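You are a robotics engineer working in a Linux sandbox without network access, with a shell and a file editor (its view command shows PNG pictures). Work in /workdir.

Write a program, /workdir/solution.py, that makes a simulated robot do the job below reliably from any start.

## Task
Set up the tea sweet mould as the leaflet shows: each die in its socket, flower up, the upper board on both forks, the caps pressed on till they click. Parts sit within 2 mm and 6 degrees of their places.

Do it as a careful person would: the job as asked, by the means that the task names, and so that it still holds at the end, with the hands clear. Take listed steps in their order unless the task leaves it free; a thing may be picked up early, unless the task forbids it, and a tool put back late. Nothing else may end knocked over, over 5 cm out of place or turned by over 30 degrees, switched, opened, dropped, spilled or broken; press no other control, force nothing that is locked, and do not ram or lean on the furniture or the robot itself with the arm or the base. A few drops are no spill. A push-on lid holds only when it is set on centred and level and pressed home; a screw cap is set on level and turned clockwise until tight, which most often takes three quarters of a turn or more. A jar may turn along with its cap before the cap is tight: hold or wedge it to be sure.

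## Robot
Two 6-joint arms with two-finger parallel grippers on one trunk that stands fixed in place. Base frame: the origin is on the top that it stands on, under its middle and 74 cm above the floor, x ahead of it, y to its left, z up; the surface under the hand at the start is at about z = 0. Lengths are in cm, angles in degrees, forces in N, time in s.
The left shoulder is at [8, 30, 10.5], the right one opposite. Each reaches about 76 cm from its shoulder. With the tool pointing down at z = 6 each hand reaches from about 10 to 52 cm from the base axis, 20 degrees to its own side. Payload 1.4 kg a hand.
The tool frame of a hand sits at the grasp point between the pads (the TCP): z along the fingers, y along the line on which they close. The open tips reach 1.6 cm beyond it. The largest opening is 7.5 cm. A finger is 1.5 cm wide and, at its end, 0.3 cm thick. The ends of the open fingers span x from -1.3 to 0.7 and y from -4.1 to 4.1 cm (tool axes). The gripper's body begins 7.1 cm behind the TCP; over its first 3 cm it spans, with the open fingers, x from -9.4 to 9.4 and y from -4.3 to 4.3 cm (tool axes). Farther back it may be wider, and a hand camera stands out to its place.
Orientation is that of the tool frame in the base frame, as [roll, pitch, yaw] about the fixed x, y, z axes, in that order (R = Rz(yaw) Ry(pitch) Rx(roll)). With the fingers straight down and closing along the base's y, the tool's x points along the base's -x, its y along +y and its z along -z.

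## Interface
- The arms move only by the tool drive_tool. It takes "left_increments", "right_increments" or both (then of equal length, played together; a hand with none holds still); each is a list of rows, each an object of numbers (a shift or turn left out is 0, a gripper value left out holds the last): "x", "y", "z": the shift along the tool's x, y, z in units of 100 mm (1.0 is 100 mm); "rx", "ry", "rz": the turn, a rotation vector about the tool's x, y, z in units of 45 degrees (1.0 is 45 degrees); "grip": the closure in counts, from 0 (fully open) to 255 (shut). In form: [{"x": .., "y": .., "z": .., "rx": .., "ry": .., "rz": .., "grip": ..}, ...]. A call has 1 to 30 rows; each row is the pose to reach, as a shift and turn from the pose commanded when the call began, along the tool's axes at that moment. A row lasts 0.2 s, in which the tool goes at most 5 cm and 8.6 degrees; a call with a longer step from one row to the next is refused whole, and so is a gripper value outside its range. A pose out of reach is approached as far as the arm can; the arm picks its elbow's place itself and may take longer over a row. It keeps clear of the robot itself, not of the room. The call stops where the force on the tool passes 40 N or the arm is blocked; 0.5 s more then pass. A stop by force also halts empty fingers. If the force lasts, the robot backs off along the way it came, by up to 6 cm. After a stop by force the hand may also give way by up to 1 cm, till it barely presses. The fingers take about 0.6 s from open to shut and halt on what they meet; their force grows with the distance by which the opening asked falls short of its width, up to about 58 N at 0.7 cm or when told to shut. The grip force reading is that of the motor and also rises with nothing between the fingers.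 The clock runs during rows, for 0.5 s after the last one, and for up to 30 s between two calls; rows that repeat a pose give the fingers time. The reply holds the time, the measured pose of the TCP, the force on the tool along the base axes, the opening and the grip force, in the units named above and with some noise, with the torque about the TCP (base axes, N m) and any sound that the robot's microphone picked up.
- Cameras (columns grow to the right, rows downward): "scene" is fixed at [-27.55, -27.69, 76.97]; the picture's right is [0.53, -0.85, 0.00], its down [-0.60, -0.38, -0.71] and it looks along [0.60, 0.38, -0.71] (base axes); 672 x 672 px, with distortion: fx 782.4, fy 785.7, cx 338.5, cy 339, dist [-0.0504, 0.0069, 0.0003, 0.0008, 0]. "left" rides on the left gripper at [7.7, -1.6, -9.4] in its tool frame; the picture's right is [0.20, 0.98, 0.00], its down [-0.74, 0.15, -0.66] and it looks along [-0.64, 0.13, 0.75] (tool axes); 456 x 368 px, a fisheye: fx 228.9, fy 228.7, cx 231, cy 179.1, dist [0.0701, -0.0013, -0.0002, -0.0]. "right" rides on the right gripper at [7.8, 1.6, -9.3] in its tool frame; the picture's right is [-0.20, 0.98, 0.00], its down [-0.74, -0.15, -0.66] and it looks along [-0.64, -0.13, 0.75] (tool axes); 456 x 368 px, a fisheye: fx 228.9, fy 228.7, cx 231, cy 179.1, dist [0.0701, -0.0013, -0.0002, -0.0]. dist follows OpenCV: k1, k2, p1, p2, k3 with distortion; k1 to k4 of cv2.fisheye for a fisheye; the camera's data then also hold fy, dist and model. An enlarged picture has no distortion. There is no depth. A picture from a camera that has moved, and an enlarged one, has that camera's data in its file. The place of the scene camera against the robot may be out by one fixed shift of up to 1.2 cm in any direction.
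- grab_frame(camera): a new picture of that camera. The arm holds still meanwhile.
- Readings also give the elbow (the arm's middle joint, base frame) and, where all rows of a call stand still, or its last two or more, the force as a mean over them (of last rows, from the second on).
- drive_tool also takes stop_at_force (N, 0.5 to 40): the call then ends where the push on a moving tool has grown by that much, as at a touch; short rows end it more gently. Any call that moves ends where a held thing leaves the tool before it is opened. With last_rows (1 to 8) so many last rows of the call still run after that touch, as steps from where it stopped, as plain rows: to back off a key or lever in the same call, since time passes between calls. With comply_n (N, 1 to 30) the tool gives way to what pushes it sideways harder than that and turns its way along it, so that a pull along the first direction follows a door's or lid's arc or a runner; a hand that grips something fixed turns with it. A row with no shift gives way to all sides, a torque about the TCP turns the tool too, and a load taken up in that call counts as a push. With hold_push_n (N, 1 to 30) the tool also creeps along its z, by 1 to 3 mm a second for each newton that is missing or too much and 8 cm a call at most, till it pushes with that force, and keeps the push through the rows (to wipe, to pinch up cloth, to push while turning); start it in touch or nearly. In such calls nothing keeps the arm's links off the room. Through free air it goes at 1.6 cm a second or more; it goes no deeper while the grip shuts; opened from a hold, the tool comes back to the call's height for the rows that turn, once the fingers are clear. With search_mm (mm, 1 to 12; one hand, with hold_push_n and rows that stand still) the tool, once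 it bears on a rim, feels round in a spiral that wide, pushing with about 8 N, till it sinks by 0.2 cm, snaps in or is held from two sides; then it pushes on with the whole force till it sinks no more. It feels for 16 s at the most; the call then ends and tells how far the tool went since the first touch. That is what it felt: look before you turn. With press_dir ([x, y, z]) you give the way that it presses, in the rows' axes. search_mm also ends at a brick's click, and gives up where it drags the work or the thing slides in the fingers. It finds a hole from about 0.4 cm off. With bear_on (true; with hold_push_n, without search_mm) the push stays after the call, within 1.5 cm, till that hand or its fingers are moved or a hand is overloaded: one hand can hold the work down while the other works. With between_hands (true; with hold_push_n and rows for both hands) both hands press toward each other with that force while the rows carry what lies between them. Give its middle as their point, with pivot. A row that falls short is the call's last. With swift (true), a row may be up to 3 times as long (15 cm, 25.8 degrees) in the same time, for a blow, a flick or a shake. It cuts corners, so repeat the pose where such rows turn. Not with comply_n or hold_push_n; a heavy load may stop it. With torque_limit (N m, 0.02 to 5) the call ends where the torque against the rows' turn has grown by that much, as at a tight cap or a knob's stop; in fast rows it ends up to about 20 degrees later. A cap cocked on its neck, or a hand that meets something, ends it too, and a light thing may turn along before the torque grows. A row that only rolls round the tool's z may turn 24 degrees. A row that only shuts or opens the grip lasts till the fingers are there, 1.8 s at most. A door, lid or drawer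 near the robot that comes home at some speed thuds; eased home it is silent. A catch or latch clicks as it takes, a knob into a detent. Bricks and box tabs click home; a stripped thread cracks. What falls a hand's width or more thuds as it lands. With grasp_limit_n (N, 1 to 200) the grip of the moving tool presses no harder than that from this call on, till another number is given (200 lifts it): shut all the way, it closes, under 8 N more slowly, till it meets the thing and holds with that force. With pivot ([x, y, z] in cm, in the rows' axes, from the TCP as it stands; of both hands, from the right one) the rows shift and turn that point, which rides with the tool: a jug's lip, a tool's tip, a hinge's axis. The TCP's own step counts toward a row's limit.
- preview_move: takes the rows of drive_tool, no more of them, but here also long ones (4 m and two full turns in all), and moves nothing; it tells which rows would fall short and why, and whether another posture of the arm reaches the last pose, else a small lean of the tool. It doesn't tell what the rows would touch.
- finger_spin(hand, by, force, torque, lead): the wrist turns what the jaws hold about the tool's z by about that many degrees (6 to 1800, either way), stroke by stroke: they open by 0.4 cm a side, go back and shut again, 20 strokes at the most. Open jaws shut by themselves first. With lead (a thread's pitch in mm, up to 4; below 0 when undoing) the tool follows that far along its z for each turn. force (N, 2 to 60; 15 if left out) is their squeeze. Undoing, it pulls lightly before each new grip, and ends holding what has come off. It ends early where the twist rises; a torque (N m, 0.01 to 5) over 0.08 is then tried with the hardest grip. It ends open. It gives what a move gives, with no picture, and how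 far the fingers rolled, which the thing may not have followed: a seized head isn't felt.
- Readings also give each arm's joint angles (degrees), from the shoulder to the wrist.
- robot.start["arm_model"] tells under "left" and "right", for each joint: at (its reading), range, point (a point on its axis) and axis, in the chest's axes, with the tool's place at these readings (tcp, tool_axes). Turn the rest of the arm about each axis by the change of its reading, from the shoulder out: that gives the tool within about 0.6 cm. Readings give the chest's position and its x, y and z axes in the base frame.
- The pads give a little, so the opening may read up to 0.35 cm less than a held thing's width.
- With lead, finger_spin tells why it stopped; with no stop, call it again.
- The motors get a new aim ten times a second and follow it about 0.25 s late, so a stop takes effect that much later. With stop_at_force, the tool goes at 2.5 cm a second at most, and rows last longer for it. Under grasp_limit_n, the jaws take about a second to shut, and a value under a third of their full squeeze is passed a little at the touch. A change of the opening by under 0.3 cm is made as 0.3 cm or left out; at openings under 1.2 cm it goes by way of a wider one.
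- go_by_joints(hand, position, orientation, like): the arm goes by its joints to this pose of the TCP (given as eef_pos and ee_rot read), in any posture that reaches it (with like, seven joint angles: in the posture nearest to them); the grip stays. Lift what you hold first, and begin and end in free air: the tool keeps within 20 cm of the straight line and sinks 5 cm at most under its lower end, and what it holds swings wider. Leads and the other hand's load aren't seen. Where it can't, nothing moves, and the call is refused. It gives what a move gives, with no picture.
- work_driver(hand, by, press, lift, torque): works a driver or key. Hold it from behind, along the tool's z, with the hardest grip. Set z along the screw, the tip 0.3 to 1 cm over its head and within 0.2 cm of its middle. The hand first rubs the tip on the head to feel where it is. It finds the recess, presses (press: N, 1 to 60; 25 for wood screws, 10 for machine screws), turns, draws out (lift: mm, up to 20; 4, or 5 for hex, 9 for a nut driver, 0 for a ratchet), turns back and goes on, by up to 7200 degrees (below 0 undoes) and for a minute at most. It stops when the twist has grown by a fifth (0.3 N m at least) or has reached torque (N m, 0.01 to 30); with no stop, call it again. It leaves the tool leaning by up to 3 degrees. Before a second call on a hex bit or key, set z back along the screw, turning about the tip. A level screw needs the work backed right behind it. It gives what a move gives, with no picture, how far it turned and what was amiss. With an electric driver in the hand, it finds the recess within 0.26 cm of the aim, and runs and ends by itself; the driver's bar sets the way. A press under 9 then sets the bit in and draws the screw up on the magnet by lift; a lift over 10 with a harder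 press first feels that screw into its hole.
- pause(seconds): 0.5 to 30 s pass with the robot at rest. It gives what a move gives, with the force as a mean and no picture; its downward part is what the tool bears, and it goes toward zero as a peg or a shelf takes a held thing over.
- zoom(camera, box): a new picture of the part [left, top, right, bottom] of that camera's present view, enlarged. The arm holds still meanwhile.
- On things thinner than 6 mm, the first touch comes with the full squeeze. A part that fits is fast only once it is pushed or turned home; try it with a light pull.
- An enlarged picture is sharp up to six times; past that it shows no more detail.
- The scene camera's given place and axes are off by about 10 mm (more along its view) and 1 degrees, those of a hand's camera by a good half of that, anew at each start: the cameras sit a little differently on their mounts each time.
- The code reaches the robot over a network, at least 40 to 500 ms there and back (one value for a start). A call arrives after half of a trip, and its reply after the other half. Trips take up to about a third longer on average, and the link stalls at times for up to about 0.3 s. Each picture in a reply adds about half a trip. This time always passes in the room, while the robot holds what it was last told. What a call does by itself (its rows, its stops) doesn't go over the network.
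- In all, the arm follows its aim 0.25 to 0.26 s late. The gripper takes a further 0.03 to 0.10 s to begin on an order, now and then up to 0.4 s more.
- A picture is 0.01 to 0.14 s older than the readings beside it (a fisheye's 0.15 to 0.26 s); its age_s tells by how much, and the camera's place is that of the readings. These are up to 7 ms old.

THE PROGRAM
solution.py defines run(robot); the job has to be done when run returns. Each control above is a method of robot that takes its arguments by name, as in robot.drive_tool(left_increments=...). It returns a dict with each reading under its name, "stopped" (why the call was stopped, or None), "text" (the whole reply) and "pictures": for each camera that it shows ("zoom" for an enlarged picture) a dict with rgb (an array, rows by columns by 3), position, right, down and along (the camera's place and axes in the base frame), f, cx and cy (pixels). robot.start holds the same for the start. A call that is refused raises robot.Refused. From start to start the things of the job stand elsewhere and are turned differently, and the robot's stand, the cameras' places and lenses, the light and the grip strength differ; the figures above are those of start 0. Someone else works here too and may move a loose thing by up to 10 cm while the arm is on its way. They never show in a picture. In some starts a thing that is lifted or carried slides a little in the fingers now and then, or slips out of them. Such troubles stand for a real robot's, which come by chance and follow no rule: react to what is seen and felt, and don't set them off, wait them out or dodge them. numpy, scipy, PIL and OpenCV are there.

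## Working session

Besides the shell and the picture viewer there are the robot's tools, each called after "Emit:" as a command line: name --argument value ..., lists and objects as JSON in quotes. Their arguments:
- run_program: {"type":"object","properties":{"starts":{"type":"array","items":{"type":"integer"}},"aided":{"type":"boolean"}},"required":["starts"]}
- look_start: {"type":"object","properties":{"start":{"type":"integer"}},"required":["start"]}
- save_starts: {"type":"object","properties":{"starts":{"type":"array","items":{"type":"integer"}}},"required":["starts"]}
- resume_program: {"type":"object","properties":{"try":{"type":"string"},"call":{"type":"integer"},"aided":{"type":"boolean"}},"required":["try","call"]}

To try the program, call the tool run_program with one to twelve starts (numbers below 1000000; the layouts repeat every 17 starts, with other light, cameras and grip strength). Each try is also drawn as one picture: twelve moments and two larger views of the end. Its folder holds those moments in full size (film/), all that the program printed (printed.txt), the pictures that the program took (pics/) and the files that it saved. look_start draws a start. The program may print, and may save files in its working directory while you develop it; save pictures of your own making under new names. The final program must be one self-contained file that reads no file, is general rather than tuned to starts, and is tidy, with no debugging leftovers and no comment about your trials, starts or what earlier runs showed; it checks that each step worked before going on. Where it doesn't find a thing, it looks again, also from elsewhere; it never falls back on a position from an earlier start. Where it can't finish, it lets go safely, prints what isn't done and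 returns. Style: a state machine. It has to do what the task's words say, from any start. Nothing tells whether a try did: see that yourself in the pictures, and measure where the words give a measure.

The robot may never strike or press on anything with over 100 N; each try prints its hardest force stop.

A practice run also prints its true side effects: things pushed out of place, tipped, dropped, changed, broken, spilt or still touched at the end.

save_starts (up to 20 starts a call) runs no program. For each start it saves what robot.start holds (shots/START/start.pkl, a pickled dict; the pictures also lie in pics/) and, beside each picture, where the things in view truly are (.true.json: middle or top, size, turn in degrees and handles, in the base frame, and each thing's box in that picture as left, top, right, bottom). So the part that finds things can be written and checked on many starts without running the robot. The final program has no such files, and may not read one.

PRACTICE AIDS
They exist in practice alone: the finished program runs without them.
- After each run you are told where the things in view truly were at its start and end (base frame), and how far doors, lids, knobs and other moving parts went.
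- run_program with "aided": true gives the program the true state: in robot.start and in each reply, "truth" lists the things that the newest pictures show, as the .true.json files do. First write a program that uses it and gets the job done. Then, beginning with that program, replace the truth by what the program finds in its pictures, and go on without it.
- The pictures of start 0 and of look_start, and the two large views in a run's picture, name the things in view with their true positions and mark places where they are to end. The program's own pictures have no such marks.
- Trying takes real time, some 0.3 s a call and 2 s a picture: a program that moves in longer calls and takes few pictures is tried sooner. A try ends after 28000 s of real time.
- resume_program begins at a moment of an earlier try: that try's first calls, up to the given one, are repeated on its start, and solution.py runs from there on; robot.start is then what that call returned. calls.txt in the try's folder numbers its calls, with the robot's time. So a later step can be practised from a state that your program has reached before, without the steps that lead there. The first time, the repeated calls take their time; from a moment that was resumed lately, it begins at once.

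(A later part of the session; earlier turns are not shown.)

```bash
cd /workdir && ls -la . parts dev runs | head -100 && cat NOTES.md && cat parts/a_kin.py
```

```text
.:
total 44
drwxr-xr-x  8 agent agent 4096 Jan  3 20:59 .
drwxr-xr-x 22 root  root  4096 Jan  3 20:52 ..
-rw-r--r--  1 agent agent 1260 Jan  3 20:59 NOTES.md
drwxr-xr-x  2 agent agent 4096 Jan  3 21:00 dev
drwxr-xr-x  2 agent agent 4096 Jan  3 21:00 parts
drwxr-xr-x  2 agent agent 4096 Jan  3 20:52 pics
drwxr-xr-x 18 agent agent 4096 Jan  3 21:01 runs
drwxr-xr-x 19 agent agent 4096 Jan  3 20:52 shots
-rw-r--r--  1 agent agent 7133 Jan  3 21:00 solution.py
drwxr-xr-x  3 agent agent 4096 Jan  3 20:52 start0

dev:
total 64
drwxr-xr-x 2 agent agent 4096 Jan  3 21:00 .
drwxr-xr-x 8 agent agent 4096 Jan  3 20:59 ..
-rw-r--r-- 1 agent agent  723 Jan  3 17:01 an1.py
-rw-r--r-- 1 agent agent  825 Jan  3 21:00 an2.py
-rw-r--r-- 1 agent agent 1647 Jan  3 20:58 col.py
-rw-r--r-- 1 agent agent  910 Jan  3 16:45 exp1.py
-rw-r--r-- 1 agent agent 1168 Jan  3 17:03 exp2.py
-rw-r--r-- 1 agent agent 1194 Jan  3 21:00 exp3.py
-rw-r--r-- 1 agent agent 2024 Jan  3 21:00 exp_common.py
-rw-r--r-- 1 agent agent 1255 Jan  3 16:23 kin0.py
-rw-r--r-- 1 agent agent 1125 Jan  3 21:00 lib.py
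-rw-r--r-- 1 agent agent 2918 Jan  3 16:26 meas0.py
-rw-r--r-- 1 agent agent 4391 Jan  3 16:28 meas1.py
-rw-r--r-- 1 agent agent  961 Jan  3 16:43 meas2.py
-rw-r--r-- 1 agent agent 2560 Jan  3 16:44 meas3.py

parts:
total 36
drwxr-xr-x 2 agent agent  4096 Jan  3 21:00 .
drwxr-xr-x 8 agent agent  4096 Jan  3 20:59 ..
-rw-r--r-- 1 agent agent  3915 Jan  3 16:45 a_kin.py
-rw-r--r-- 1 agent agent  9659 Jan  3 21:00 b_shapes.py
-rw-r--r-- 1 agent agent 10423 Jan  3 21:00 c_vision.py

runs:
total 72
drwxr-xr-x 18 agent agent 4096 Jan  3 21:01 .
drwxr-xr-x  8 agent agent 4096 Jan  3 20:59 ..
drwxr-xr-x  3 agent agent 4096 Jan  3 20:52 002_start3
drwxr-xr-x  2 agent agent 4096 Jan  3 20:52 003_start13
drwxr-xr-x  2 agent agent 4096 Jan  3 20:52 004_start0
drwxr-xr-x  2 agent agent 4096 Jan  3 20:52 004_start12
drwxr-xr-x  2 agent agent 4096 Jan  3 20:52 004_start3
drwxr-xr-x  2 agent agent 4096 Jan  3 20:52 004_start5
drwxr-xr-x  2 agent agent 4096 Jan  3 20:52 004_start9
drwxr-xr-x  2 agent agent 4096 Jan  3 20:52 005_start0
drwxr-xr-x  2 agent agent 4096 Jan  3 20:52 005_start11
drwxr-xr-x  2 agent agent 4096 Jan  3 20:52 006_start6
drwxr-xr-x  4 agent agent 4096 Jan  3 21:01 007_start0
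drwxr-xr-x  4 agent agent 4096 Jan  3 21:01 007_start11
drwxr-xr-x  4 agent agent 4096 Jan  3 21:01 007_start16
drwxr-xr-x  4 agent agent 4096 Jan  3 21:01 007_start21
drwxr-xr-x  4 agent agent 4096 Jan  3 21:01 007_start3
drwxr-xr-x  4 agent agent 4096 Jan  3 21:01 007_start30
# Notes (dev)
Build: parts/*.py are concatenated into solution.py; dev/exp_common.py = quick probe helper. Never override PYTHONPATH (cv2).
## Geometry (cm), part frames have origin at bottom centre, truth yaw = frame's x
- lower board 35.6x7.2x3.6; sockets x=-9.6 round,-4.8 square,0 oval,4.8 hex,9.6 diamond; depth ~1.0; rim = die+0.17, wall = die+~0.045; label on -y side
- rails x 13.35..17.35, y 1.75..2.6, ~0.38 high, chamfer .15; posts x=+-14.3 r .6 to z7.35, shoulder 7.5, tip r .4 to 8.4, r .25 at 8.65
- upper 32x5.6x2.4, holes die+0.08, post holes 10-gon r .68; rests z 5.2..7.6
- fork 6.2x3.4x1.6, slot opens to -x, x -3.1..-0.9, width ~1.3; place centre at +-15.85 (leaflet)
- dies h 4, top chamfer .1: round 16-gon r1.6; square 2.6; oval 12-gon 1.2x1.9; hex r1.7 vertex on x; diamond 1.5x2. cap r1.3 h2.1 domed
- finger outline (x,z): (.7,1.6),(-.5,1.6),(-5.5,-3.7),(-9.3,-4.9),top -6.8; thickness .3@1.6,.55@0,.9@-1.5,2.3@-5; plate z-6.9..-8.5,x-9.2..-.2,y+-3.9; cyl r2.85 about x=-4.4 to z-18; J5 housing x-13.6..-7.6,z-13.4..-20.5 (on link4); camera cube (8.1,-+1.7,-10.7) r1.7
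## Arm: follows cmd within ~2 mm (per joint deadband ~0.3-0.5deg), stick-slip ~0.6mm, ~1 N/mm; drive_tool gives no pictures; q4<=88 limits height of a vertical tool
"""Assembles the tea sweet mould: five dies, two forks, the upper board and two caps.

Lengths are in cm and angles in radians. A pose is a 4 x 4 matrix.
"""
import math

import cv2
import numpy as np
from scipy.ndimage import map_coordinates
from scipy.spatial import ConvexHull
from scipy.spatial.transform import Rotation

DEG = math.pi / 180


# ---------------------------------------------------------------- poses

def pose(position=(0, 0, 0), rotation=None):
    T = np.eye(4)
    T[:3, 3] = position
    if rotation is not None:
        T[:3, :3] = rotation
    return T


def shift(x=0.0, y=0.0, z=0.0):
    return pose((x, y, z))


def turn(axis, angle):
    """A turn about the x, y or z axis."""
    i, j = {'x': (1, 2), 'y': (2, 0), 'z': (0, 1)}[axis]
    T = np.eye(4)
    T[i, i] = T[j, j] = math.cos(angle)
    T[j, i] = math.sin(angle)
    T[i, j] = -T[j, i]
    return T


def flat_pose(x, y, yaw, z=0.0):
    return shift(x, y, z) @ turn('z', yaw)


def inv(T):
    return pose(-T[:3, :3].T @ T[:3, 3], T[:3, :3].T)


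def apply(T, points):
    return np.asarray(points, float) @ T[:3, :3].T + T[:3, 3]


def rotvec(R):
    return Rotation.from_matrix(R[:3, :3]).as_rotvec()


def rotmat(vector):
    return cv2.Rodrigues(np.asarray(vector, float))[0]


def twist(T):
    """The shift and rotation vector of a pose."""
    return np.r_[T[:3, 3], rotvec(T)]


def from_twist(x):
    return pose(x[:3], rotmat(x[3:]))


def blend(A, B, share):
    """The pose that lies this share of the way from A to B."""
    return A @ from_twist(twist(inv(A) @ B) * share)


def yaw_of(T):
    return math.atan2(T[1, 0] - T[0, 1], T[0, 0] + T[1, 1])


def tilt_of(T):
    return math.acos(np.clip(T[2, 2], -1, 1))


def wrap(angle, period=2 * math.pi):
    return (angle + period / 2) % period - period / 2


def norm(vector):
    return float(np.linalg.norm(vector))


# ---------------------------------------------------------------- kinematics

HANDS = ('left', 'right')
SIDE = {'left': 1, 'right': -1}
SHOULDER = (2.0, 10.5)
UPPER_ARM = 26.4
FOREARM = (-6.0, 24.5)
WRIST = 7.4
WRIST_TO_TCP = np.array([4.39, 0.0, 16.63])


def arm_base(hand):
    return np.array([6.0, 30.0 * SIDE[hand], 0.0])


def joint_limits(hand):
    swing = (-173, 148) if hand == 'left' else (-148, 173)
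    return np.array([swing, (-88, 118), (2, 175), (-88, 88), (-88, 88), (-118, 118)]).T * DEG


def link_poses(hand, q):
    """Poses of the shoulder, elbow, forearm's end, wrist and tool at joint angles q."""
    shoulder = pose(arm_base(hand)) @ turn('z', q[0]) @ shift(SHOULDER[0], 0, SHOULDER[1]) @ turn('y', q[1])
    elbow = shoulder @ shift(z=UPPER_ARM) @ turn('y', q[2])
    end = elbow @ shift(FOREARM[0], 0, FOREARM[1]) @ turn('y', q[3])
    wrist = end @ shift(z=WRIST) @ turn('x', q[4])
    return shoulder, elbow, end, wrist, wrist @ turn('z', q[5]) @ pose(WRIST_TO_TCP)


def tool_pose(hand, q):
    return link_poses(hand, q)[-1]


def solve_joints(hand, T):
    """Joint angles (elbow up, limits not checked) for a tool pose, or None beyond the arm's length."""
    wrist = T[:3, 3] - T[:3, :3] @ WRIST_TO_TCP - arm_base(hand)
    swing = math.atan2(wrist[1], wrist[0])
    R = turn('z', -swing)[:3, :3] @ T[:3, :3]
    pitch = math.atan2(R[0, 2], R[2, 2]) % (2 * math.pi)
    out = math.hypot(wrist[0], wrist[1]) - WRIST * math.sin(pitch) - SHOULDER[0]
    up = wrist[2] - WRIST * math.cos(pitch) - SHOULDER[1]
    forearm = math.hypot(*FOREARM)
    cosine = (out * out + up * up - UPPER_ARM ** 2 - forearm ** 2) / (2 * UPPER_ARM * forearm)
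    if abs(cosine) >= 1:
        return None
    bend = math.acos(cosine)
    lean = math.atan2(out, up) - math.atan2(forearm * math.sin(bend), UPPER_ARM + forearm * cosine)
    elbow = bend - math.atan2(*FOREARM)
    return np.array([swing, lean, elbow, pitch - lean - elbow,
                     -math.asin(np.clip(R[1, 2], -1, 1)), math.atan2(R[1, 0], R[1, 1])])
```

```bash
cd /workdir && cat parts/b_shapes.py parts/c_vision.py
```

```text
# ---------------------------------------------------------------- shapes

BODY, RIM, PAINT, DETAIL = range(4)
UP = np.array([0.0, 0.0, 1.0])


def polygon(corners, half_x, half_y=None):
    angles = np.arange(corners) * 2 * math.pi / corners
    return np.c_[half_x * np.cos(angles), (half_y or half_x) * np.sin(angles)]


def rectangle(x0, x1, y0, y1):
    return np.array([(x0, y0), (x1, y0), (x1, y1), (x0, y1)], float)


def unit(vectors):
    vectors = np.asarray(vectors, float)
    return vectors / np.maximum(np.linalg.norm(vectors, axis=-1, keepdims=True), 1e-12)


def side_normals(outline):
    return unit((np.roll(outline, -1, 0) - outline)[:, ::-1] * [1, -1])


def ring(outline, z, grow=0.0):
    """An anticlockwise outline at height z, its sides moved outward by grow."""
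    after = side_normals(outline)
    before = np.roll(after, 1, 0)
    mitre = (after + before) / (1 + (after * before).sum(1, keepdims=True))
    return np.c_[outline + grow * mitre, np.full(len(outline), float(z))]


def prism(outline, z0, z1):
    return np.vstack([ring(outline, z0), ring(outline, z1)])


def convex(points):
    """The faces of the points' convex hull, as rows (normal, offset); inside is negative."""
    faces = ConvexHull(points).equations
    return faces[np.unique(faces.round(4) + 0.0, axis=0, return_index=True)[1]]


def place_solids(solids, T, grow=0.0):
    back = inv(T)
    return [faces @ back - [0, 0, 0, grow] for faces in solids]


def hidden(points, eye, solids):
    """Which of the points the solids hide from the eye."""
    result = np.zeros(len(points), bool)
    for faces in solids:
        at_eye = (faces[:, :3] @ eye + faces[:, 3])[:, None]
        slope = faces[:, :3] @ (points - eye).T
        crossing = -at_eye / np.where(slope == 0, 1e-12, slope)
        enter = np.where(slope < 0, crossing, 0).max(0)
        leave = np.where(slope >= 0, crossing, 1).min(0)
        result |= np.maximum(enter, 0) < np.minimum(leave, 1)
    return result


class Shape:
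    """What a thing looks like: points along its edges, and convex solids that fill it."""

    def __init__(self, colour, spacing):
        self.colour = colour
        self.spacing = spacing
        self.edges = np.zeros((0, 5, 3))  # point, direction, outward, and the normals of both faces
        self.kinds = np.zeros(0, int)
        self.solids = []
        self.corners = np.zeros((0, 3))

    def add_solid(self, points):
        self.solids.append(convex(points))
        self.corners = np.vstack([self.corners, points])

    def add_edge(self, a, b, face_a, face_b, kind, outward=None):
        count = max(1, round(norm(b - a) / self.spacing))
        rows = np.empty((count, 5, 3))
        rows[:, 0] = a + (np.arange(count)[:, None] + 0.5) / count * (b - a)
        rows[:, 1:] = unit(b - a), face_a + face_b if outward is None else outward, face_a, face_b
        self.edges = np.vstack([self.edges, rows])
        self.kinds = np.r_[self.kinds, [kind] * count]

    def add_loft(self, rings, kind=BODY, first=0):
        """The edges of a body whose sections are the rings, from the bottom up."""
        bands = [unit(np.cross(np.roll(low, -1, 0) - low, high - low)) for low, high in zip(rings, rings[1:])]
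        faces = [np.tile(-UP, (len(rings[0]), 1))] + bands + [np.tile(UP, (len(rings[0]), 1))]
        for level, points in enumerate(rings):
            for i in range(len(points)):
                if level >= first:
                    self.add_edge(points[i - 1], points[i], faces[level][i - 1], faces[level + 1][i - 1], kind)
                if level:
                    self.add_edge(rings[level - 1][i], points[i], faces[level][i - 1], faces[level][i], kind)

    def add_patch(self, outline, z, kind, grow=0.0):
        """The border of a dark patch or a hole in a top face."""
        points = ring(outline, z, grow)
        for a, b, normal in zip(points, np.roll(points, -1, 0), side_normals(outline)):
            self.add_edge(a, b, UP, UP, kind, np.r_[normal, 0])

    def add_wall_top(self, outline, z, grow):
        """Where a socket's lead-in meets its wall."""
        points = ring(outline, z, grow)
        for a, b, normal in zip(points, np.roll(points, -1, 0), side_normals(outline)):
            self.add_edge(a, b, -np.r_[normal, 0], -np.r_[normal, 0], DETAIL, UP)

    def visible(self, T, blockers=()):
        """Points, directions, outward normals and kinds of the edges that a camera sees of the shape at T."""
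        eye = inv(T)[:3, 3]
        points, along, outward, face_a, face_b = self.edges.transpose(1, 0, 2)
        sight = unit(eye - points)
        front_a, front_b = (face_a * sight).sum(1), (face_b * sight).sum(1)
        fold = (face_a * face_b).sum(1)
        outline = (front_a > 0) != (front_b > 0)
        inner = (np.minimum(front_a, front_b) > 0.15) & ((fold < 0.3) | (fold > 0.9999))
        chosen = np.flatnonzero(outline | inner)
        chosen = chosen[~hidden(points[chosen], eye, place_solids(self.solids, np.eye(4), -0.03))]
        chosen = chosen[~hidden(apply(T, points[chosen]), np.zeros(3), blockers)]
        across = unit(np.cross(along[chosen], sight[chosen]))
        across *= np.sign((across * outward[chosen]).sum(1, keepdims=True))
        kinds = np.where(inner & (self.kinds == BODY), DETAIL, self.kinds)[chosen]
        return apply(T, points[chosen]), along[chosen] @ T[:3, :3].T, across @ T[:3, :3].T, kinds


DIE_HEIGHT = 4.0
BOARD_TOP = 3.6
SOCKET_FLOOR = 2.6
FORK_HEIGHT = 1.6
FORK_X = 15.85
UPPER_HEIGHT = 2.4
UPPER_Z = BOARD_TOP + FORK_HEIGHT
CAP_Z = UPPER_Z + UPPER_HEIGHT
CAP_HEIGHT = 2.1
POST_X = 14.3
POST_TOP = 8.65

# outline, place along the board, turns that leave it the same, petals, half sizes of the flower
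DIES = {
    'round': (polygon(16, 1.6), -9.6, 16, 16, (1.3, 1.3)),
    'square': (rectangle(-1.3, 1.3, -1.3, 1.3), -4.8, 4, 4, (1.05, 1.05)),
    'oval': (polygon(12, 1.2, 1.9), 0.0, 2, 10, (0.9, 1.47)),
    'hexagonal': (polygon(6, 1.7), 4.8, 6, 6, (1.18, 1.18)),
    'diamond': (polygon(4, 1.5, 2.0), 9.6, 2, 4, (1.11, 1.48)),
}


def die_shape(kind):
    outline, _, _, petals, size = DIES[kind]
    shape = Shape('yellow', 0.14)
    rings = [ring(outline, 0, -0.1), ring(outline, 0.1), ring(outline, DIE_HEIGHT - 0.1),
             ring(outline, DIE_HEIGHT, -0.1)]
    shape.add_loft(rings)
    shape.add_solid(np.vstack(rings))
    half = min(0.305, 0.48 * math.tan(math.pi / petals))
    petal = np.array([(0.21, 0), (0.57, -half), (1, 0), (0.57, half)])
    for i in range(petals):
        shape.add_patch(petal @ turn('z', 2 * math.pi * i / petals)[:2, :2].T * size, DIE_HEIGHT, PAINT)
    return shape


def fork_shape():
    outline = np.array([(3.1, -1.7), (3.1, 1.7), (-3.1, 1.7), (-3.1, 0.68), (-0.92, 0.68),
                        (-0.92, -0.68), (-3.1, -0.68), (-3.1, -1.7)])
    shape = Shape('yellow', 0.14)
    shape.add_loft([ring(outline, 0), ring(outline, FORK_HEIGHT)])
    for box in ((-0.92, 3.1, -1.7, 1.7), (-3.1, 3.1, 0.68, 1.7), (-3.1, 3.1, -1.7, -0.68)):
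        shape.add_solid(prism(rectangle(*box), 0, FORK_HEIGHT))
    return shape


def cap_shape():
    profile = ((1.24, 0), (1.3, 0.06), (1.3, 1.7), (1.1, 1.9), (0.6, 2.05), (0.1, CAP_HEIGHT))
    shape = Shape('red', 0.14)
    shape.add_loft([ring(polygon(32, r), z) for r, z in profile])
    shape.add_solid(np.vstack([ring(polygon(16, r), z) for r, z in profile]))
    return shape


def upper_shape():
    outline = rectangle(-16, 16, -2.8, 2.8)
    shape = Shape('wood', 0.2)
    shape.add_loft([ring(outline, 0), ring(outline, UPPER_HEIGHT)])
    shape.add_solid(prism(outline, 0, UPPER_HEIGHT))
    for hole, x, *_ in DIES.values():
        shape.add_patch(hole + (x, 0), UPPER_HEIGHT, RIM, 0.08)
    for x in (-POST_X, POST_X):
        shape.add_patch(polygon(10, 0.7) + (x, 0), UPPER_HEIGHT, RIM)
    return shape


def lower_shape():
    outline = rectangle(-17.8, 17.8, -3.6, 3.6)
    shape = Shape('wood', 0.2)
    shape.add_loft([ring(outline, 0), ring(outline, BOARD_TOP)])
    shape.add_solid(prism(outline, 0, BOARD_TOP - 0.15))
    for hole, x, *_ in DIES.values():
        shape.add_patch(hole + (x, 0), BOARD_TOP, RIM, 0.17)
        shape.add_wall_top(hole + (x, 0), BOARD_TOP - 0.15, 0.04)
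    profile = ((0.6, BOARD_TOP), (0.6, 7.35), (0.47, 7.5), (0.4, 7.51), (0.4, 8.4), (0.25, POST_TOP))
    for end in (-1, 1):
        post = [ring(polygon(16, r) + (end * POST_X, 0), z) for r, z in profile]
        shape.add_loft(post, DETAIL, first=1)
        shape.add_solid(np.vstack(post[:2])[::2])
        shape.add_solid(np.vstack(post[3:])[::2])
        for side in (-1, 1):
            rail = rectangle(-2, 2, -0.41, 0.41) + (end * 15.35, side * 2.16)
            rings = [ring(rail, BOARD_TOP), ring(rail, BOARD_TOP + 0.25), ring(rail, BOARD_TOP + 0.4, -0.15)]
            shape.add_loft(rings, DETAIL)
            shape.add_solid(np.vstack(rings))
    return shape


SHAPES = {kind: die_shape(kind) for kind in DIES}
SHAPES.update(fork=fork_shape(), cap=cap_shape(), upper=upper_shape(), lower=lower_shape())

OPEN = 7.5
TIP = 1.6
# sections of a finger: z, from x, to x, thickness
FINGER = ((TIP, -0.5, 0.7, 0.3), (-1.4, -3.3, 0.7, 0.9), (-4.8, -6.6, 0.7, 2.3), (-6.8, -9.3, 0.7, 2.3))


def finger_sections(gap, side):
    return [ring(rectangle(x0, x1, gap / 2, gap / 2 + thick), z) * [1, side, 1] for z, x0, x1, thick in FINGER]


def gripper_solids(gap):
    solids = [convex(prism(rectangle(-9.3, 0.7, -gap / 2 - 3, gap / 2 + 3), -12, -6.0))]
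    for side in (-1, 1):
        sections = finger_sections(gap, side)
        solids += [convex(np.vstack(pair)) for pair in zip(sections, sections[1:])]
    return solids


# ---------------------------------------------------------------- pictures

def ramp(values, low, high):
    return np.clip((values - low) / (high - low), 0, 1)


def sample(image, pixels):
    pixels = pixels.astype(np.float32)
    return cv2.remap(image, pixels[..., 0], pixels[..., 1], cv2.INTER_LINEAR, borderMode=cv2.BORDER_REPLICATE)


class Picture:
    """A picture with its lens, and maps of the parts' colours, judged against the table's."""

    def __init__(self, data, table_colour=None):
        self.pose = pose(data['position'], Rotation.from_matrix(
            np.array([data['right'], data['down'], data['along']]).T).as_matrix())
        self.focal = np.array([data['f'], data.get('fy', data['f'])])
        self.centre = np.array([data['cx'], data['cy']])
        self.fisheye = data.get('model') == 'fisheye'
        self.distortion = data.get('dist', (0, 0))
        self.size = np.array(data['rgb'].shape[1::-1])
        self.rgb = cv2.GaussianBlur(data['rgb'].astype(np.float32), (0, 0), 0.8)
        logs = np.log(self.rgb + 6)
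        tint = logs[..., :2] - logs[..., 1:]
        if table_colour is None:
            likely = (abs(tint[..., 0] - 0.27) < 0.18) & (tint[..., 1] < tint[..., 0] - 0.06) & (logs[..., 1] > 4)
            table_colour = np.median(np.dstack([tint, logs[..., 1]])[likely], 0) if likely.sum() > 500 \
                else np.array([0.23, 0.07, 4.8])
        self.table_colour = table_colour
        red, yellow = (tint - table_colour[:2]).astype(np.float32).transpose(2, 0, 1)
        light = (logs[..., 1] - table_colour[2]).astype(np.float32)
        self.maps = {
            'yellow': ramp(yellow - 0.6 * np.maximum(red, 0), 0.08, 0.22) * ramp(red, 0.42, 0.25)
            * ramp(light, -1.9, -1.4),
            'wood': ramp(red + 0.3 * yellow, 0.15, 0.4) * ramp(red, 0.12, 0.25) * ramp(light, -0.1, -0.5),
            'red': ramp(red - 1.2 * yellow, 0.35, 0.7),
            'white': ramp(red, -0.08, -0.15) * ramp(yellow, 0.16, 0.08) * ramp(light, 0.0, 0.25),
            'black': ramp(red, 0.1, -0.05) * ramp(light, -0.5, -0.9),
            'table': ramp(abs(red), 0.16, 0.09) * ramp(abs(yellow), 0.16, 0.09),
            'light': logs.mean(2),
        }

    def pixels(self, points):
        """Where points of the camera's frame show."""
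        off_axis = np.maximum(np.hypot(points[..., 0], points[..., 1]), 1e-9)
        if self.fisheye:
            r = np.arctan2(off_axis, points[..., 2])
        else:
            r = np.minimum(off_axis / np.maximum(points[..., 2], 1e-3), 20)
        r = r * (1 + self.distortion[0] * r ** 2 + self.distortion[1] * r ** 4)
        return self.centre + self.focal * points[..., :2] * (r / off_axis)[..., None]

    def rays(self, pixels):
        flat = (np.asarray(pixels, float) - self.centre) / self.focal
        r = bent = np.linalg.norm(flat, axis=-1, keepdims=True)
        for _ in range(6):
            r = bent / (1 + self.distortion[0] * r ** 2 + self.distortion[1] * r ** 4)
        angle = r if self.fisheye else np.arctan(r)
        return np.concatenate([unit(flat) * np.sin(angle), np.cos(angle)], -1)

    def shows(self, pixels, border=3):
        inside = ((pixels > border) & (pixels < self.size - 1 - border)).all(-1)
        if self.fisheye:
            inside &= np.linalg.norm(pixels - self.centre, axis=-1) < 1.12 * self.focal[0] - border
        return inside

    def pixel_motion(self, points, pivot):
        """How the points' pixels move (N x 2 x 6) with a small shift and turn in the pivot's frame."""
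        here = self.pixels(points)
        lens = np.stack([self.pixels(points + 1e-4 * axis) - here for axis in pivot[:3, :3].T], -1) / 1e-4
        return np.concatenate([lens, np.cross(apply(inv(pivot), points)[:, None], lens)], -1)


class Fit:
    """The pose of a shape in a camera's frame, found in pictures that were all taken from one place.

    The guess is uncertain by sigma (three shifts, three turns) in the pivot's frame.
    """

    def __init__(self, shape, pictures, guess, pivot, sigma, blockers=()):
        self.shape, self.pictures, self.blockers = shape, pictures, blockers
        self.pivot, self.local = pivot, inv(pivot) @ guess
        self.sigma = np.maximum(np.asarray(sigma, float), 1e-5)
        self.offset = np.zeros(6)
        self.overlap = self.quality = self.paint = self.seen = 0.0
        self.information = np.zeros((6, 6))

    @property
    def frame(self):
        return self.pivot @ from_twist(self.offset)

    @property
    def pose(self):
        return self.frame @ self.local

    def _step(self, change):
        self.offset = twist(from_twist(self.offset) @ from_twist(change))

    def search(self, picture=0, widths=(0.6, 0.5, 0.4, 0.3, 0.2, 0.15), count=1200):
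        """A random search for the pose at which the outline parts the shape's colour from the rest."""
        picture = self.pictures[picture]
        random = np.random.default_rng(0)
        trials = random.normal(size=(count, 6)) * self.sigma
        for width in widths:
            points, _, across, kinds = self.shape.visible(self.pose, self.blockers)
            usable = np.flatnonzero((kinds <= RIM) & picture.shows(picture.pixels(points)))
            if len(usable) < 8:
                break
            usable = random.permutation(usable)[:220]
            points, across, rim = points[usable], across[usable], kinds[usable] == RIM
            here = picture.pixels(points)
            outward = picture.pixels(points + width * across) - here
            motion = picture.pixel_motion(points, self.frame)
            trials[0] = 0
            moved = here + (trials @ motion.reshape(-1, 6).T).reshape(len(trials), -1, 2)
            colour, light = picture.maps[self.shape.colour], picture.maps['light']
            score = np.maximum(sample(colour, moved - outward) - sample(colour, moved + outward), 0)
            if rim.any():
                at, out = moved[:, rim], 0.7 * outward[rim]
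                score[:, rim] = ramp(sample(light, at + out) - sample(light, at - out), 0.05, 0.35) \
                    * sample(colour, at + out)
            score = score.mean(1) - 0.004 * (((self.offset + trials) / self.sigma) ** 2).sum(1)
            best = trials[np.argsort(-score)[:max(4, len(trials) // 40)]]
            self.overlap = score.max()
            self._step(best[0])
            effect = np.einsum('ni,nij->nj', outward / (outward ** 2).sum(1, keepdims=True), motion)
            spread = np.linalg.inv(8 * effect.T @ effect / len(effect) + np.diag(4 / self.sigma ** 2))
            trials = (best - best[0])[random.integers(len(best), size=count // 2)] \
                + random.normal(size=(count // 2, 6)) @ np.linalg.cholesky(spread).T
        return self

    def _match(self, picture, edges, reach):
        """For each edge point: its motion across the edge, and the three likeliest steps in colour near it."""
        keep = picture.shows(picture.pixels(edges[0]), 4)
        points, along, across, kinds = (part[keep] for part in edges)
        if not len(points):
            return None
        here = picture.pixels(points)
        tangent = unit(picture.pixels(points + 0.01 * along) - here)
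        normal = tangent[:, ::-1] * [1, -1]
        scale = ((picture.pixels(points + 0.01 * across) - here) * normal).sum(1) / 0.01
        normal *= np.sign(scale)[:, None]
        scale = abs(scale)
        half = int(np.clip(reach * np.median(scale), 2, 30)) + 4
        steps = np.arange(-half, half + 1.0)
        line = here[:, None] + normal[:, None] * steps[:, None]
        profile = sum(sample(picture.rgb, line + tangent[:, None] * s) for s in (-1.3, 0, 1.3)) / 3
        change = profile[:, 2:] - profile[:, :-2]
        size = np.linalg.norm(change, axis=2)
        before, peak, after = size[:, 1:-3], size[:, 2:-2], size[:, 3:-1]
        strength = ((peak >= before) & (peak > after)) * ramp(peak, 2.5, 6 + 0.12 * profile[:, 3:-3].mean(2))
        colour = sample(picture.maps[self.shape.colour], line)
        inside, outside = colour[:, :-6], colour[:, 6:]
        brighter = change[:, 2:-2].sum(2) > 0
        strength *= np.choose(kinds[:, None], [ramp(inside - outside, 0.05, 0.5),
                                               np.where(brighter, 1, 0.5) * ramp(outside, -0.2, 0.5),
                                               brighter * ramp(peak, 8, 25), np.full_like(peak, 0.6)])
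        where = steps[3:-3] + 0.5 * (after - before) / np.maximum(2 * peak - before - after, 1e-6)
        top = np.argsort(-strength * (1 - 0.3 * abs(steps[3:-3]) / half), axis=1)[:, :3]
        motion = np.einsum('ni,nij->nj', normal, picture.pixel_motion(points, self.frame))
        return (motion, np.clip(np.take_along_axis(where, top, 1), -half, half),
                np.take_along_axis(strength, top, 1), scale, kinds)

    def refine(self, reaches=(0.35, 0.18, 0.08)):
        """Pulls the shape's edges onto the edges in the pictures."""
        for reach in reaches:
            edges = self.shape.visible(self.pose, self.blockers)
            found = [match for match in (self._match(p, edges, reach) for p in self.pictures) if match]
            if not found:
                self.quality = self.seen = 0.0
                return self
            motion, where, strength, scale, kinds = (np.concatenate(part) for part in zip(*found))
            change = np.zeros(6)
            for share in (0.7, 0.55, 0.45, 0.35, 0.3, 0.25):
                blur = np.hypot(share * reach * scale, 0.6)
                miss = where - (motion @ change)[:, None]
                belief = strength * np.exp(-0.5 * (miss / blur[:, None]) ** 2)
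                weight = belief / (belief.sum(1, keepdims=True) + 0.25) / blur[:, None] ** 2 / 3
                self.information = motion.T @ (motion * weight.sum(1)[:, None])
                change += np.linalg.solve(self.information + np.diag(self.sigma ** -2),
                                          motion.T @ (weight * miss).sum(1) - (self.offset + change) / self.sigma ** 2)
            self._step(change)
            hit = (strength * (abs(miss) < np.hypot(0.05 * scale, 0.9)[:, None])).max(1) > 0.3
            sure = kinds != DETAIL
            self.quality = hit[sure].sum() / (sure.sum() + 5)
            self.paint = hit[kinds == PAINT].sum() / ((kinds == PAINT).sum() + 5)
            self.seen = hit[sure].sum() * self.shape.spacing / len(found)
        return self
```

```bash
cd /workdir && cat dev/lib.py dev/exp_common.py dev/exp3.py dev/an2.py
```

```text
import glob,pickle,sys,time
for f in sorted(glob.glob('/workdir/parts/*.py')): exec(compile(open(f).read(),f,'exec'))
exec(open('/workdir/dev/exp_common.py').read())
np.set_printoptions(precision=2,suppress=True,linewidth=220,floatmode='fixed',sign=' ')
def canvas(p,k=2,gamma=.7):
    im=np.clip(255*(p.rgb/220)**gamma,0,255).astype(np.uint8)[...,::-1]
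    return cv2.resize(im,None,fx=k,fy=k,interpolation=cv2.INTER_CUBIC)
def dots(im,p,X,c,k=2):
    for u in p.pixels(X):
        x,y=((u+.5)*k-.5).round().astype(int)
        if 0<=x<im.shape[1] and 0<=y<im.shape[0]: im[y:y+1+(k>1),x:x+1+(k>1)]=c
def overlay(im,p,shape,T,blockers=(),k=2):
    X,_,_,kinds=shape.visible(T,blockers)
    for kd,c in enumerate([(0,255,0),(255,255,0),(255,0,0),(255,0,255)]): dots(im,p,X[kinds==kd],c,k)
    return im
def sheet(ims,n,path):
    h=max(i.shape[0] for i in ims); w=max(i.shape[1] for i in ims)
    S=np.zeros((h*((len(ims)+n-1)//n),w*min(n,len(ims)),3),np.uint8)
    for j,i in enumerate(ims): S[j//n*h:j//n*h+i.shape[0],j%n*w:j%n*w+i.shape[1]]=i
    cv2.imwrite(path,S)
def tw(T): x=twist(T); return np.r_[x[:3]*10,x[3:]/DEG]
import pickle
def read_pose(r,h): return pose(r[h+'_eef_pos'],Rotation.from_euler('xyz',r[h+'_ee_rot'],degrees=True).as_matrix())
class A:
    def __init__(s,robot,h,log): s.r=robot; s.h=h; s.log=log; s.cmd=read_pose(robot.start,h)
    def rec(s,tag,r,**k):
        s.last=r; s.log.append(dict(tag=tag,hand=s.h,cmd=s.cmd.copy(),reply={a:b for a,b in r.items() if a!='pictures'},**k)); return r
    def joints(s,T):
        r=s.r.go_by_joints(hand=s.h,position=list(T[:3,3]),orientation=list(Rotation.from_matrix(T[:3,:3]).as_euler('xyz',degrees=True)))
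        s.cmd=T.copy(); return s.rec('joints',r)
    def rows(s,Ts,tag='rows',grip=None,**k):
        rows=[]
        for T in Ts:
            x=twist(inv(s.cmd)@T); d=dict(zip(('x','y','z','rx','ry','rz'),map(float,np.r_[x[:3]/10,x[3:]/(45*DEG)])))
            if grip is not None: d['grip']=grip
            rows.append(d)
        r=s.r.drive_tool(**{s.h+'_increments':rows},**k); s.cmd=Ts[-1].copy(); return s.rec(tag,r)
    def line(s,T,tag='line',step=2,hold=1,**k):
        x=twist(inv(s.cmd)@T); n=int(max(1,np.ceil(norm(x[:3])/step),np.ceil(norm(x[3:])/(7*DEG))))
        return s.rows([blend(s.cmd,T,(i+1)/n) for i in range(n)]+[T]*hold,tag,**k)
    def pic(s,box=None,cam=None):
        cam=cam or s.h
        r=s.r.grab_frame(camera=cam) if box is None else s.r.zoom(camera=cam,box=box)
        p=list(r['pictures'].values())[0]; s.log[-1].setdefault('pics',[]).append(p); s.log[-1]['truth']=r.get('truth'); return p
def down(x,y,z,yaw=0,tilt=0): return shift(x,y,z)@turn('z',yaw*DEG)@turn('y',(180-tilt)*DEG)
def jmove(a,T,tag='j',hold=1,**k):
    q0=solve_joints(a.h,a.cmd); q1=solve_joints(a.h,T)
    for n in range(1,60):
        Ts=[tool_pose(a.h,q0+(q1-q0)*i/n) for i in range(n+1)]
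        d=np.array([twist(inv(x)@y) for x,y in zip(Ts,Ts[1:])])
        if np.linalg.norm(d[:,:3],axis=1).max()<3.5 and np.linalg.norm(d[:,3:],axis=1).max()<7.5*DEG: break
    Ts=Ts[1:]+[T]*hold
    for i in range(0,len(Ts),12): r=a.rows(Ts[i:i+12],tag,**k)
    return r
def run(robot):
    log=[]; rng=np.random.default_rng(1)
    b=[t for t in robot.start['truth'] if t['name'].startswith('lower')][0]
    B=flat_pose(*b['centre'][:2],b['yaw']*DEG)
    for h in HANDS:
        a=A(robot,h,log)
        home=down(26,30*SIDE[h],18,0,15)
        a.line(shift(z=2)@a.cmd); jmove(a,home); a.joints(home)
        for g in (255,140,0):
            a.rows([a.cmd]*4,'grip',grip=g); a.pic(); a.pic([110,90,350,330])
        n=0
        while n<16:
            P=np.array([rng.uniform(16,38),SIDE[h]*rng.uniform(-12,30),rng.uniform(15,26)])
            T=pose(P,rotmat(np.r_[rng.normal(size=2)*.4,0]))@down(0,0,0,rng.uniform(-120,120))
            q=solve_joints(h,T); lo,hi=joint_limits(h)
            if q is None or (q<lo+.08).any() or (q>hi-.08).any() or T[2,2]>-.7: continue
            W=link_poses(h,q)[3][:3,3]
            if np.hypot(*W[:2])<24 or W[0]>42: continue
            cam=apply(T,[7.7,0,-9.4]); ax=T[:3,:3]@unit([-.35,0,.94])
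            if unit(B[:3,3]-cam)@ax<.85: continue
            jmove(a,T,'cal'); a.pic(); n+=1
        jmove(a,home); jmove(a,down(20,45*SIDE[h],18,45*SIDE[h],15))
    a.pic(cam='scene')
    pickle.dump(log,open('log.pkl','wb'))
from lib import *
L=pickle.load(open(sys.argv[1]+'/log.pkl','rb'))
b=[t for t in L[3]['truth'] if t['name'].startswith('lower')][0]; B=flat_pose(*b['centre'][:2],b['yaw']*DEG)
ims=[];E0=None
for i,e in enumerate(L):
    if 'pics' not in e: continue
    p=Picture(e['pics'][0]); M=read_pose(e['reply'],'left'); C=inv(p.pose)
    bl=place_solids(gripper_solids(7.5),C@M,.5)
    t0=time.time()
    f=Fit(SHAPES['lower'],[p],C@B,C@pose(M[:3,3]),[1,1,1,.05,.05,.05],bl).search().refine()
    Ct=B@inv(f.pose); Mt=Ct@C@M
    E=np.r_[(Mt[:3,3]-M[:3,3])*10,rotvec(Mt@inv(M))/DEG]
    if i<4 or i%int(sys.argv[2])==0: print(i,e['tag'][:6].ljust(6),(M[:3,3]-L[3]['cmd'][:3,3])*10,E,'%.2f %.2f %.2f'%(f.overlap,f.quality,time.time()-t0))
    if i in (2,3): ims.append(overlay(canvas(p),p,f.shape,f.pose,bl))
sheet(ims,2,'/tmp/fit.png')
```

View /workdir/start0/pics/000_scene.png

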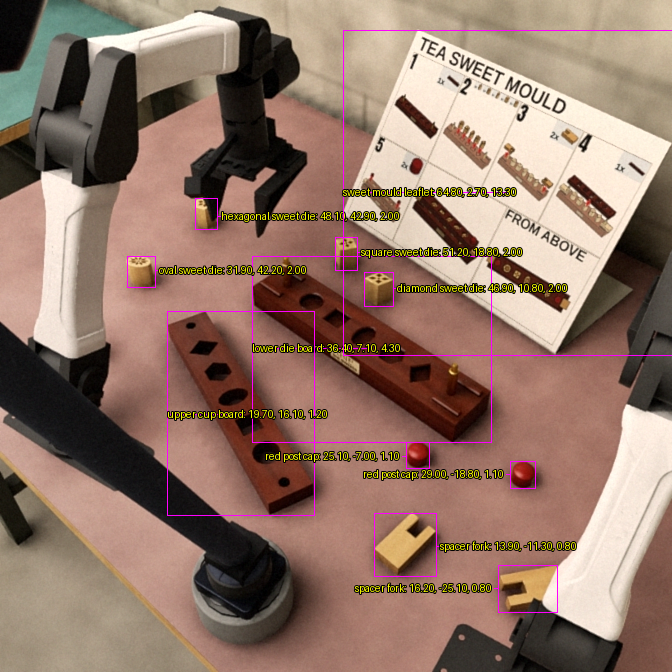

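```bash
cd /workdir && cat parts/*.py dev/exp_common.py dev/exp3.py > solution.py && python -c "import solution" && python - <<'E'
import pickle
s=pickle.load(open('/workdir/shots/0/start.pkl','rb'))
print([k for k in s]); print({k:(v if k!='rgb' else v.shape) for k,v in s['pictures']['left'].items()})
import json,glob
for f in glob.glob('/workdir/shots/0/*.json')+glob.glob('/workdir/shots/0/*/*.json'): print(f)
E
```

```text
['stopped', 'text', 'time', 'left_eef_pos', 'left_ee_rot', 'left_contact_force', 'left_moment', 'left_finger_gap', 'left_grasp_force', 'left_joint angles', 'left_elbow', 'right_eef_pos', 'right_ee_rot', 'right_contact_force', 'right_moment', 'right_finger_gap', 'right_grasp_force', 'right_joint angles', 'right_elbow', 'chest position', 'chest axes', 'pictures', 'arm_model']
{'position': array([32.16, 28.2 , 21.15]), 'right': array([-2.006e-01,  9.797e-01, -6.000e-04]), 'down': array([0.7509, 0.1541, 0.6422]), 'along': array([ 0.6292,  0.1283, -0.7665]), 'f': 228.9, 'cx': 231.0, 'cy': 179.1, 'fy': 228.7, 'dist': array([ 0.0701, -0.0013, -0.0002, -0.    ]), 'model': 'fisheye', 'age_s': 0.164, 'rgb': (368, 456, 3)}
/workdir/shots/0/pics/000_left.json
/workdir/shots/0/pics/000_scene.json
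/workdir/shots/0/pics/000_scene.true.json
/workdir/shots/0/pics/000_right.true.json
/workdir/shots/0/pics/000_left.true.json
/workdir/shots/0/pics/000_right.json
```

Emit:
run_program --starts '[0]' --aided true

```text
start 0: the program ran to its end; ended at 161 s after 106 calls; force stops 0; side effects: none; picture: runs/008_start0/film.png
truly, at the start (base frame, cm): lower die board middle [36.4, 7.1, 4.3], turned -102.0 degrees; square sweet die middle [51.2, 18.8, 2.0], turned 46.0 degrees; oval sweet die middle [31.9, 42.2, 2.0], turned -160.0 degrees; hexagonal sweet die middle [48.1, 42.9, 2.0], turned -21.0 degrees; diamond sweet die middle [46.9, 10.8, 2.0], turned 26.0 degrees; upper cup board middle [19.7, 16.1, 1.2], turned 61.0 degrees; spacer fork middle [16.2, -25.1, 0.8], turned -48.0 degrees; spacer fork middle [13.9, -11.3, 0.8], turned 168.0 degrees; red post cap middle [29.0, -18.8, 1.1], turned 150.0 degrees; red post cap middle [25.1, -7.0, 1.1], turned -135.0 degrees; sweet mould leaflet middle [64.8, 2.7, 13.3], turned -106.0 degrees
truly, at the end (base frame, cm): lower die board middle [36.4, 7.1, 4.3], turned -102.0 degrees; round sweet die middle [17.2, 38.3, 2.0], turned -32.0 degrees; square sweet die middle [51.2, 18.8, 2.0], turned 46.0 degrees; oval sweet die middle [31.9, 42.2, 2.0], turned -160.0 degrees; hexagonal sweet die middle [48.1, 42.9, 2.0], turned -21.0 degrees; diamond sweet die middle [46.9, 10.8, 2.0], turned 26.0 degrees; upper cup board middle [19.7, 16.1, 1.2], turned 61.0 degrees; spacer fork middle [16.2, -25.1, 0.8], turned -48.0 degrees; spacer fork middle [13.9, -11.3, 0.8], turned 168.0 degrees; red post cap middle [25.1, -7.0, 1.1], turned -135.0 degrees
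```

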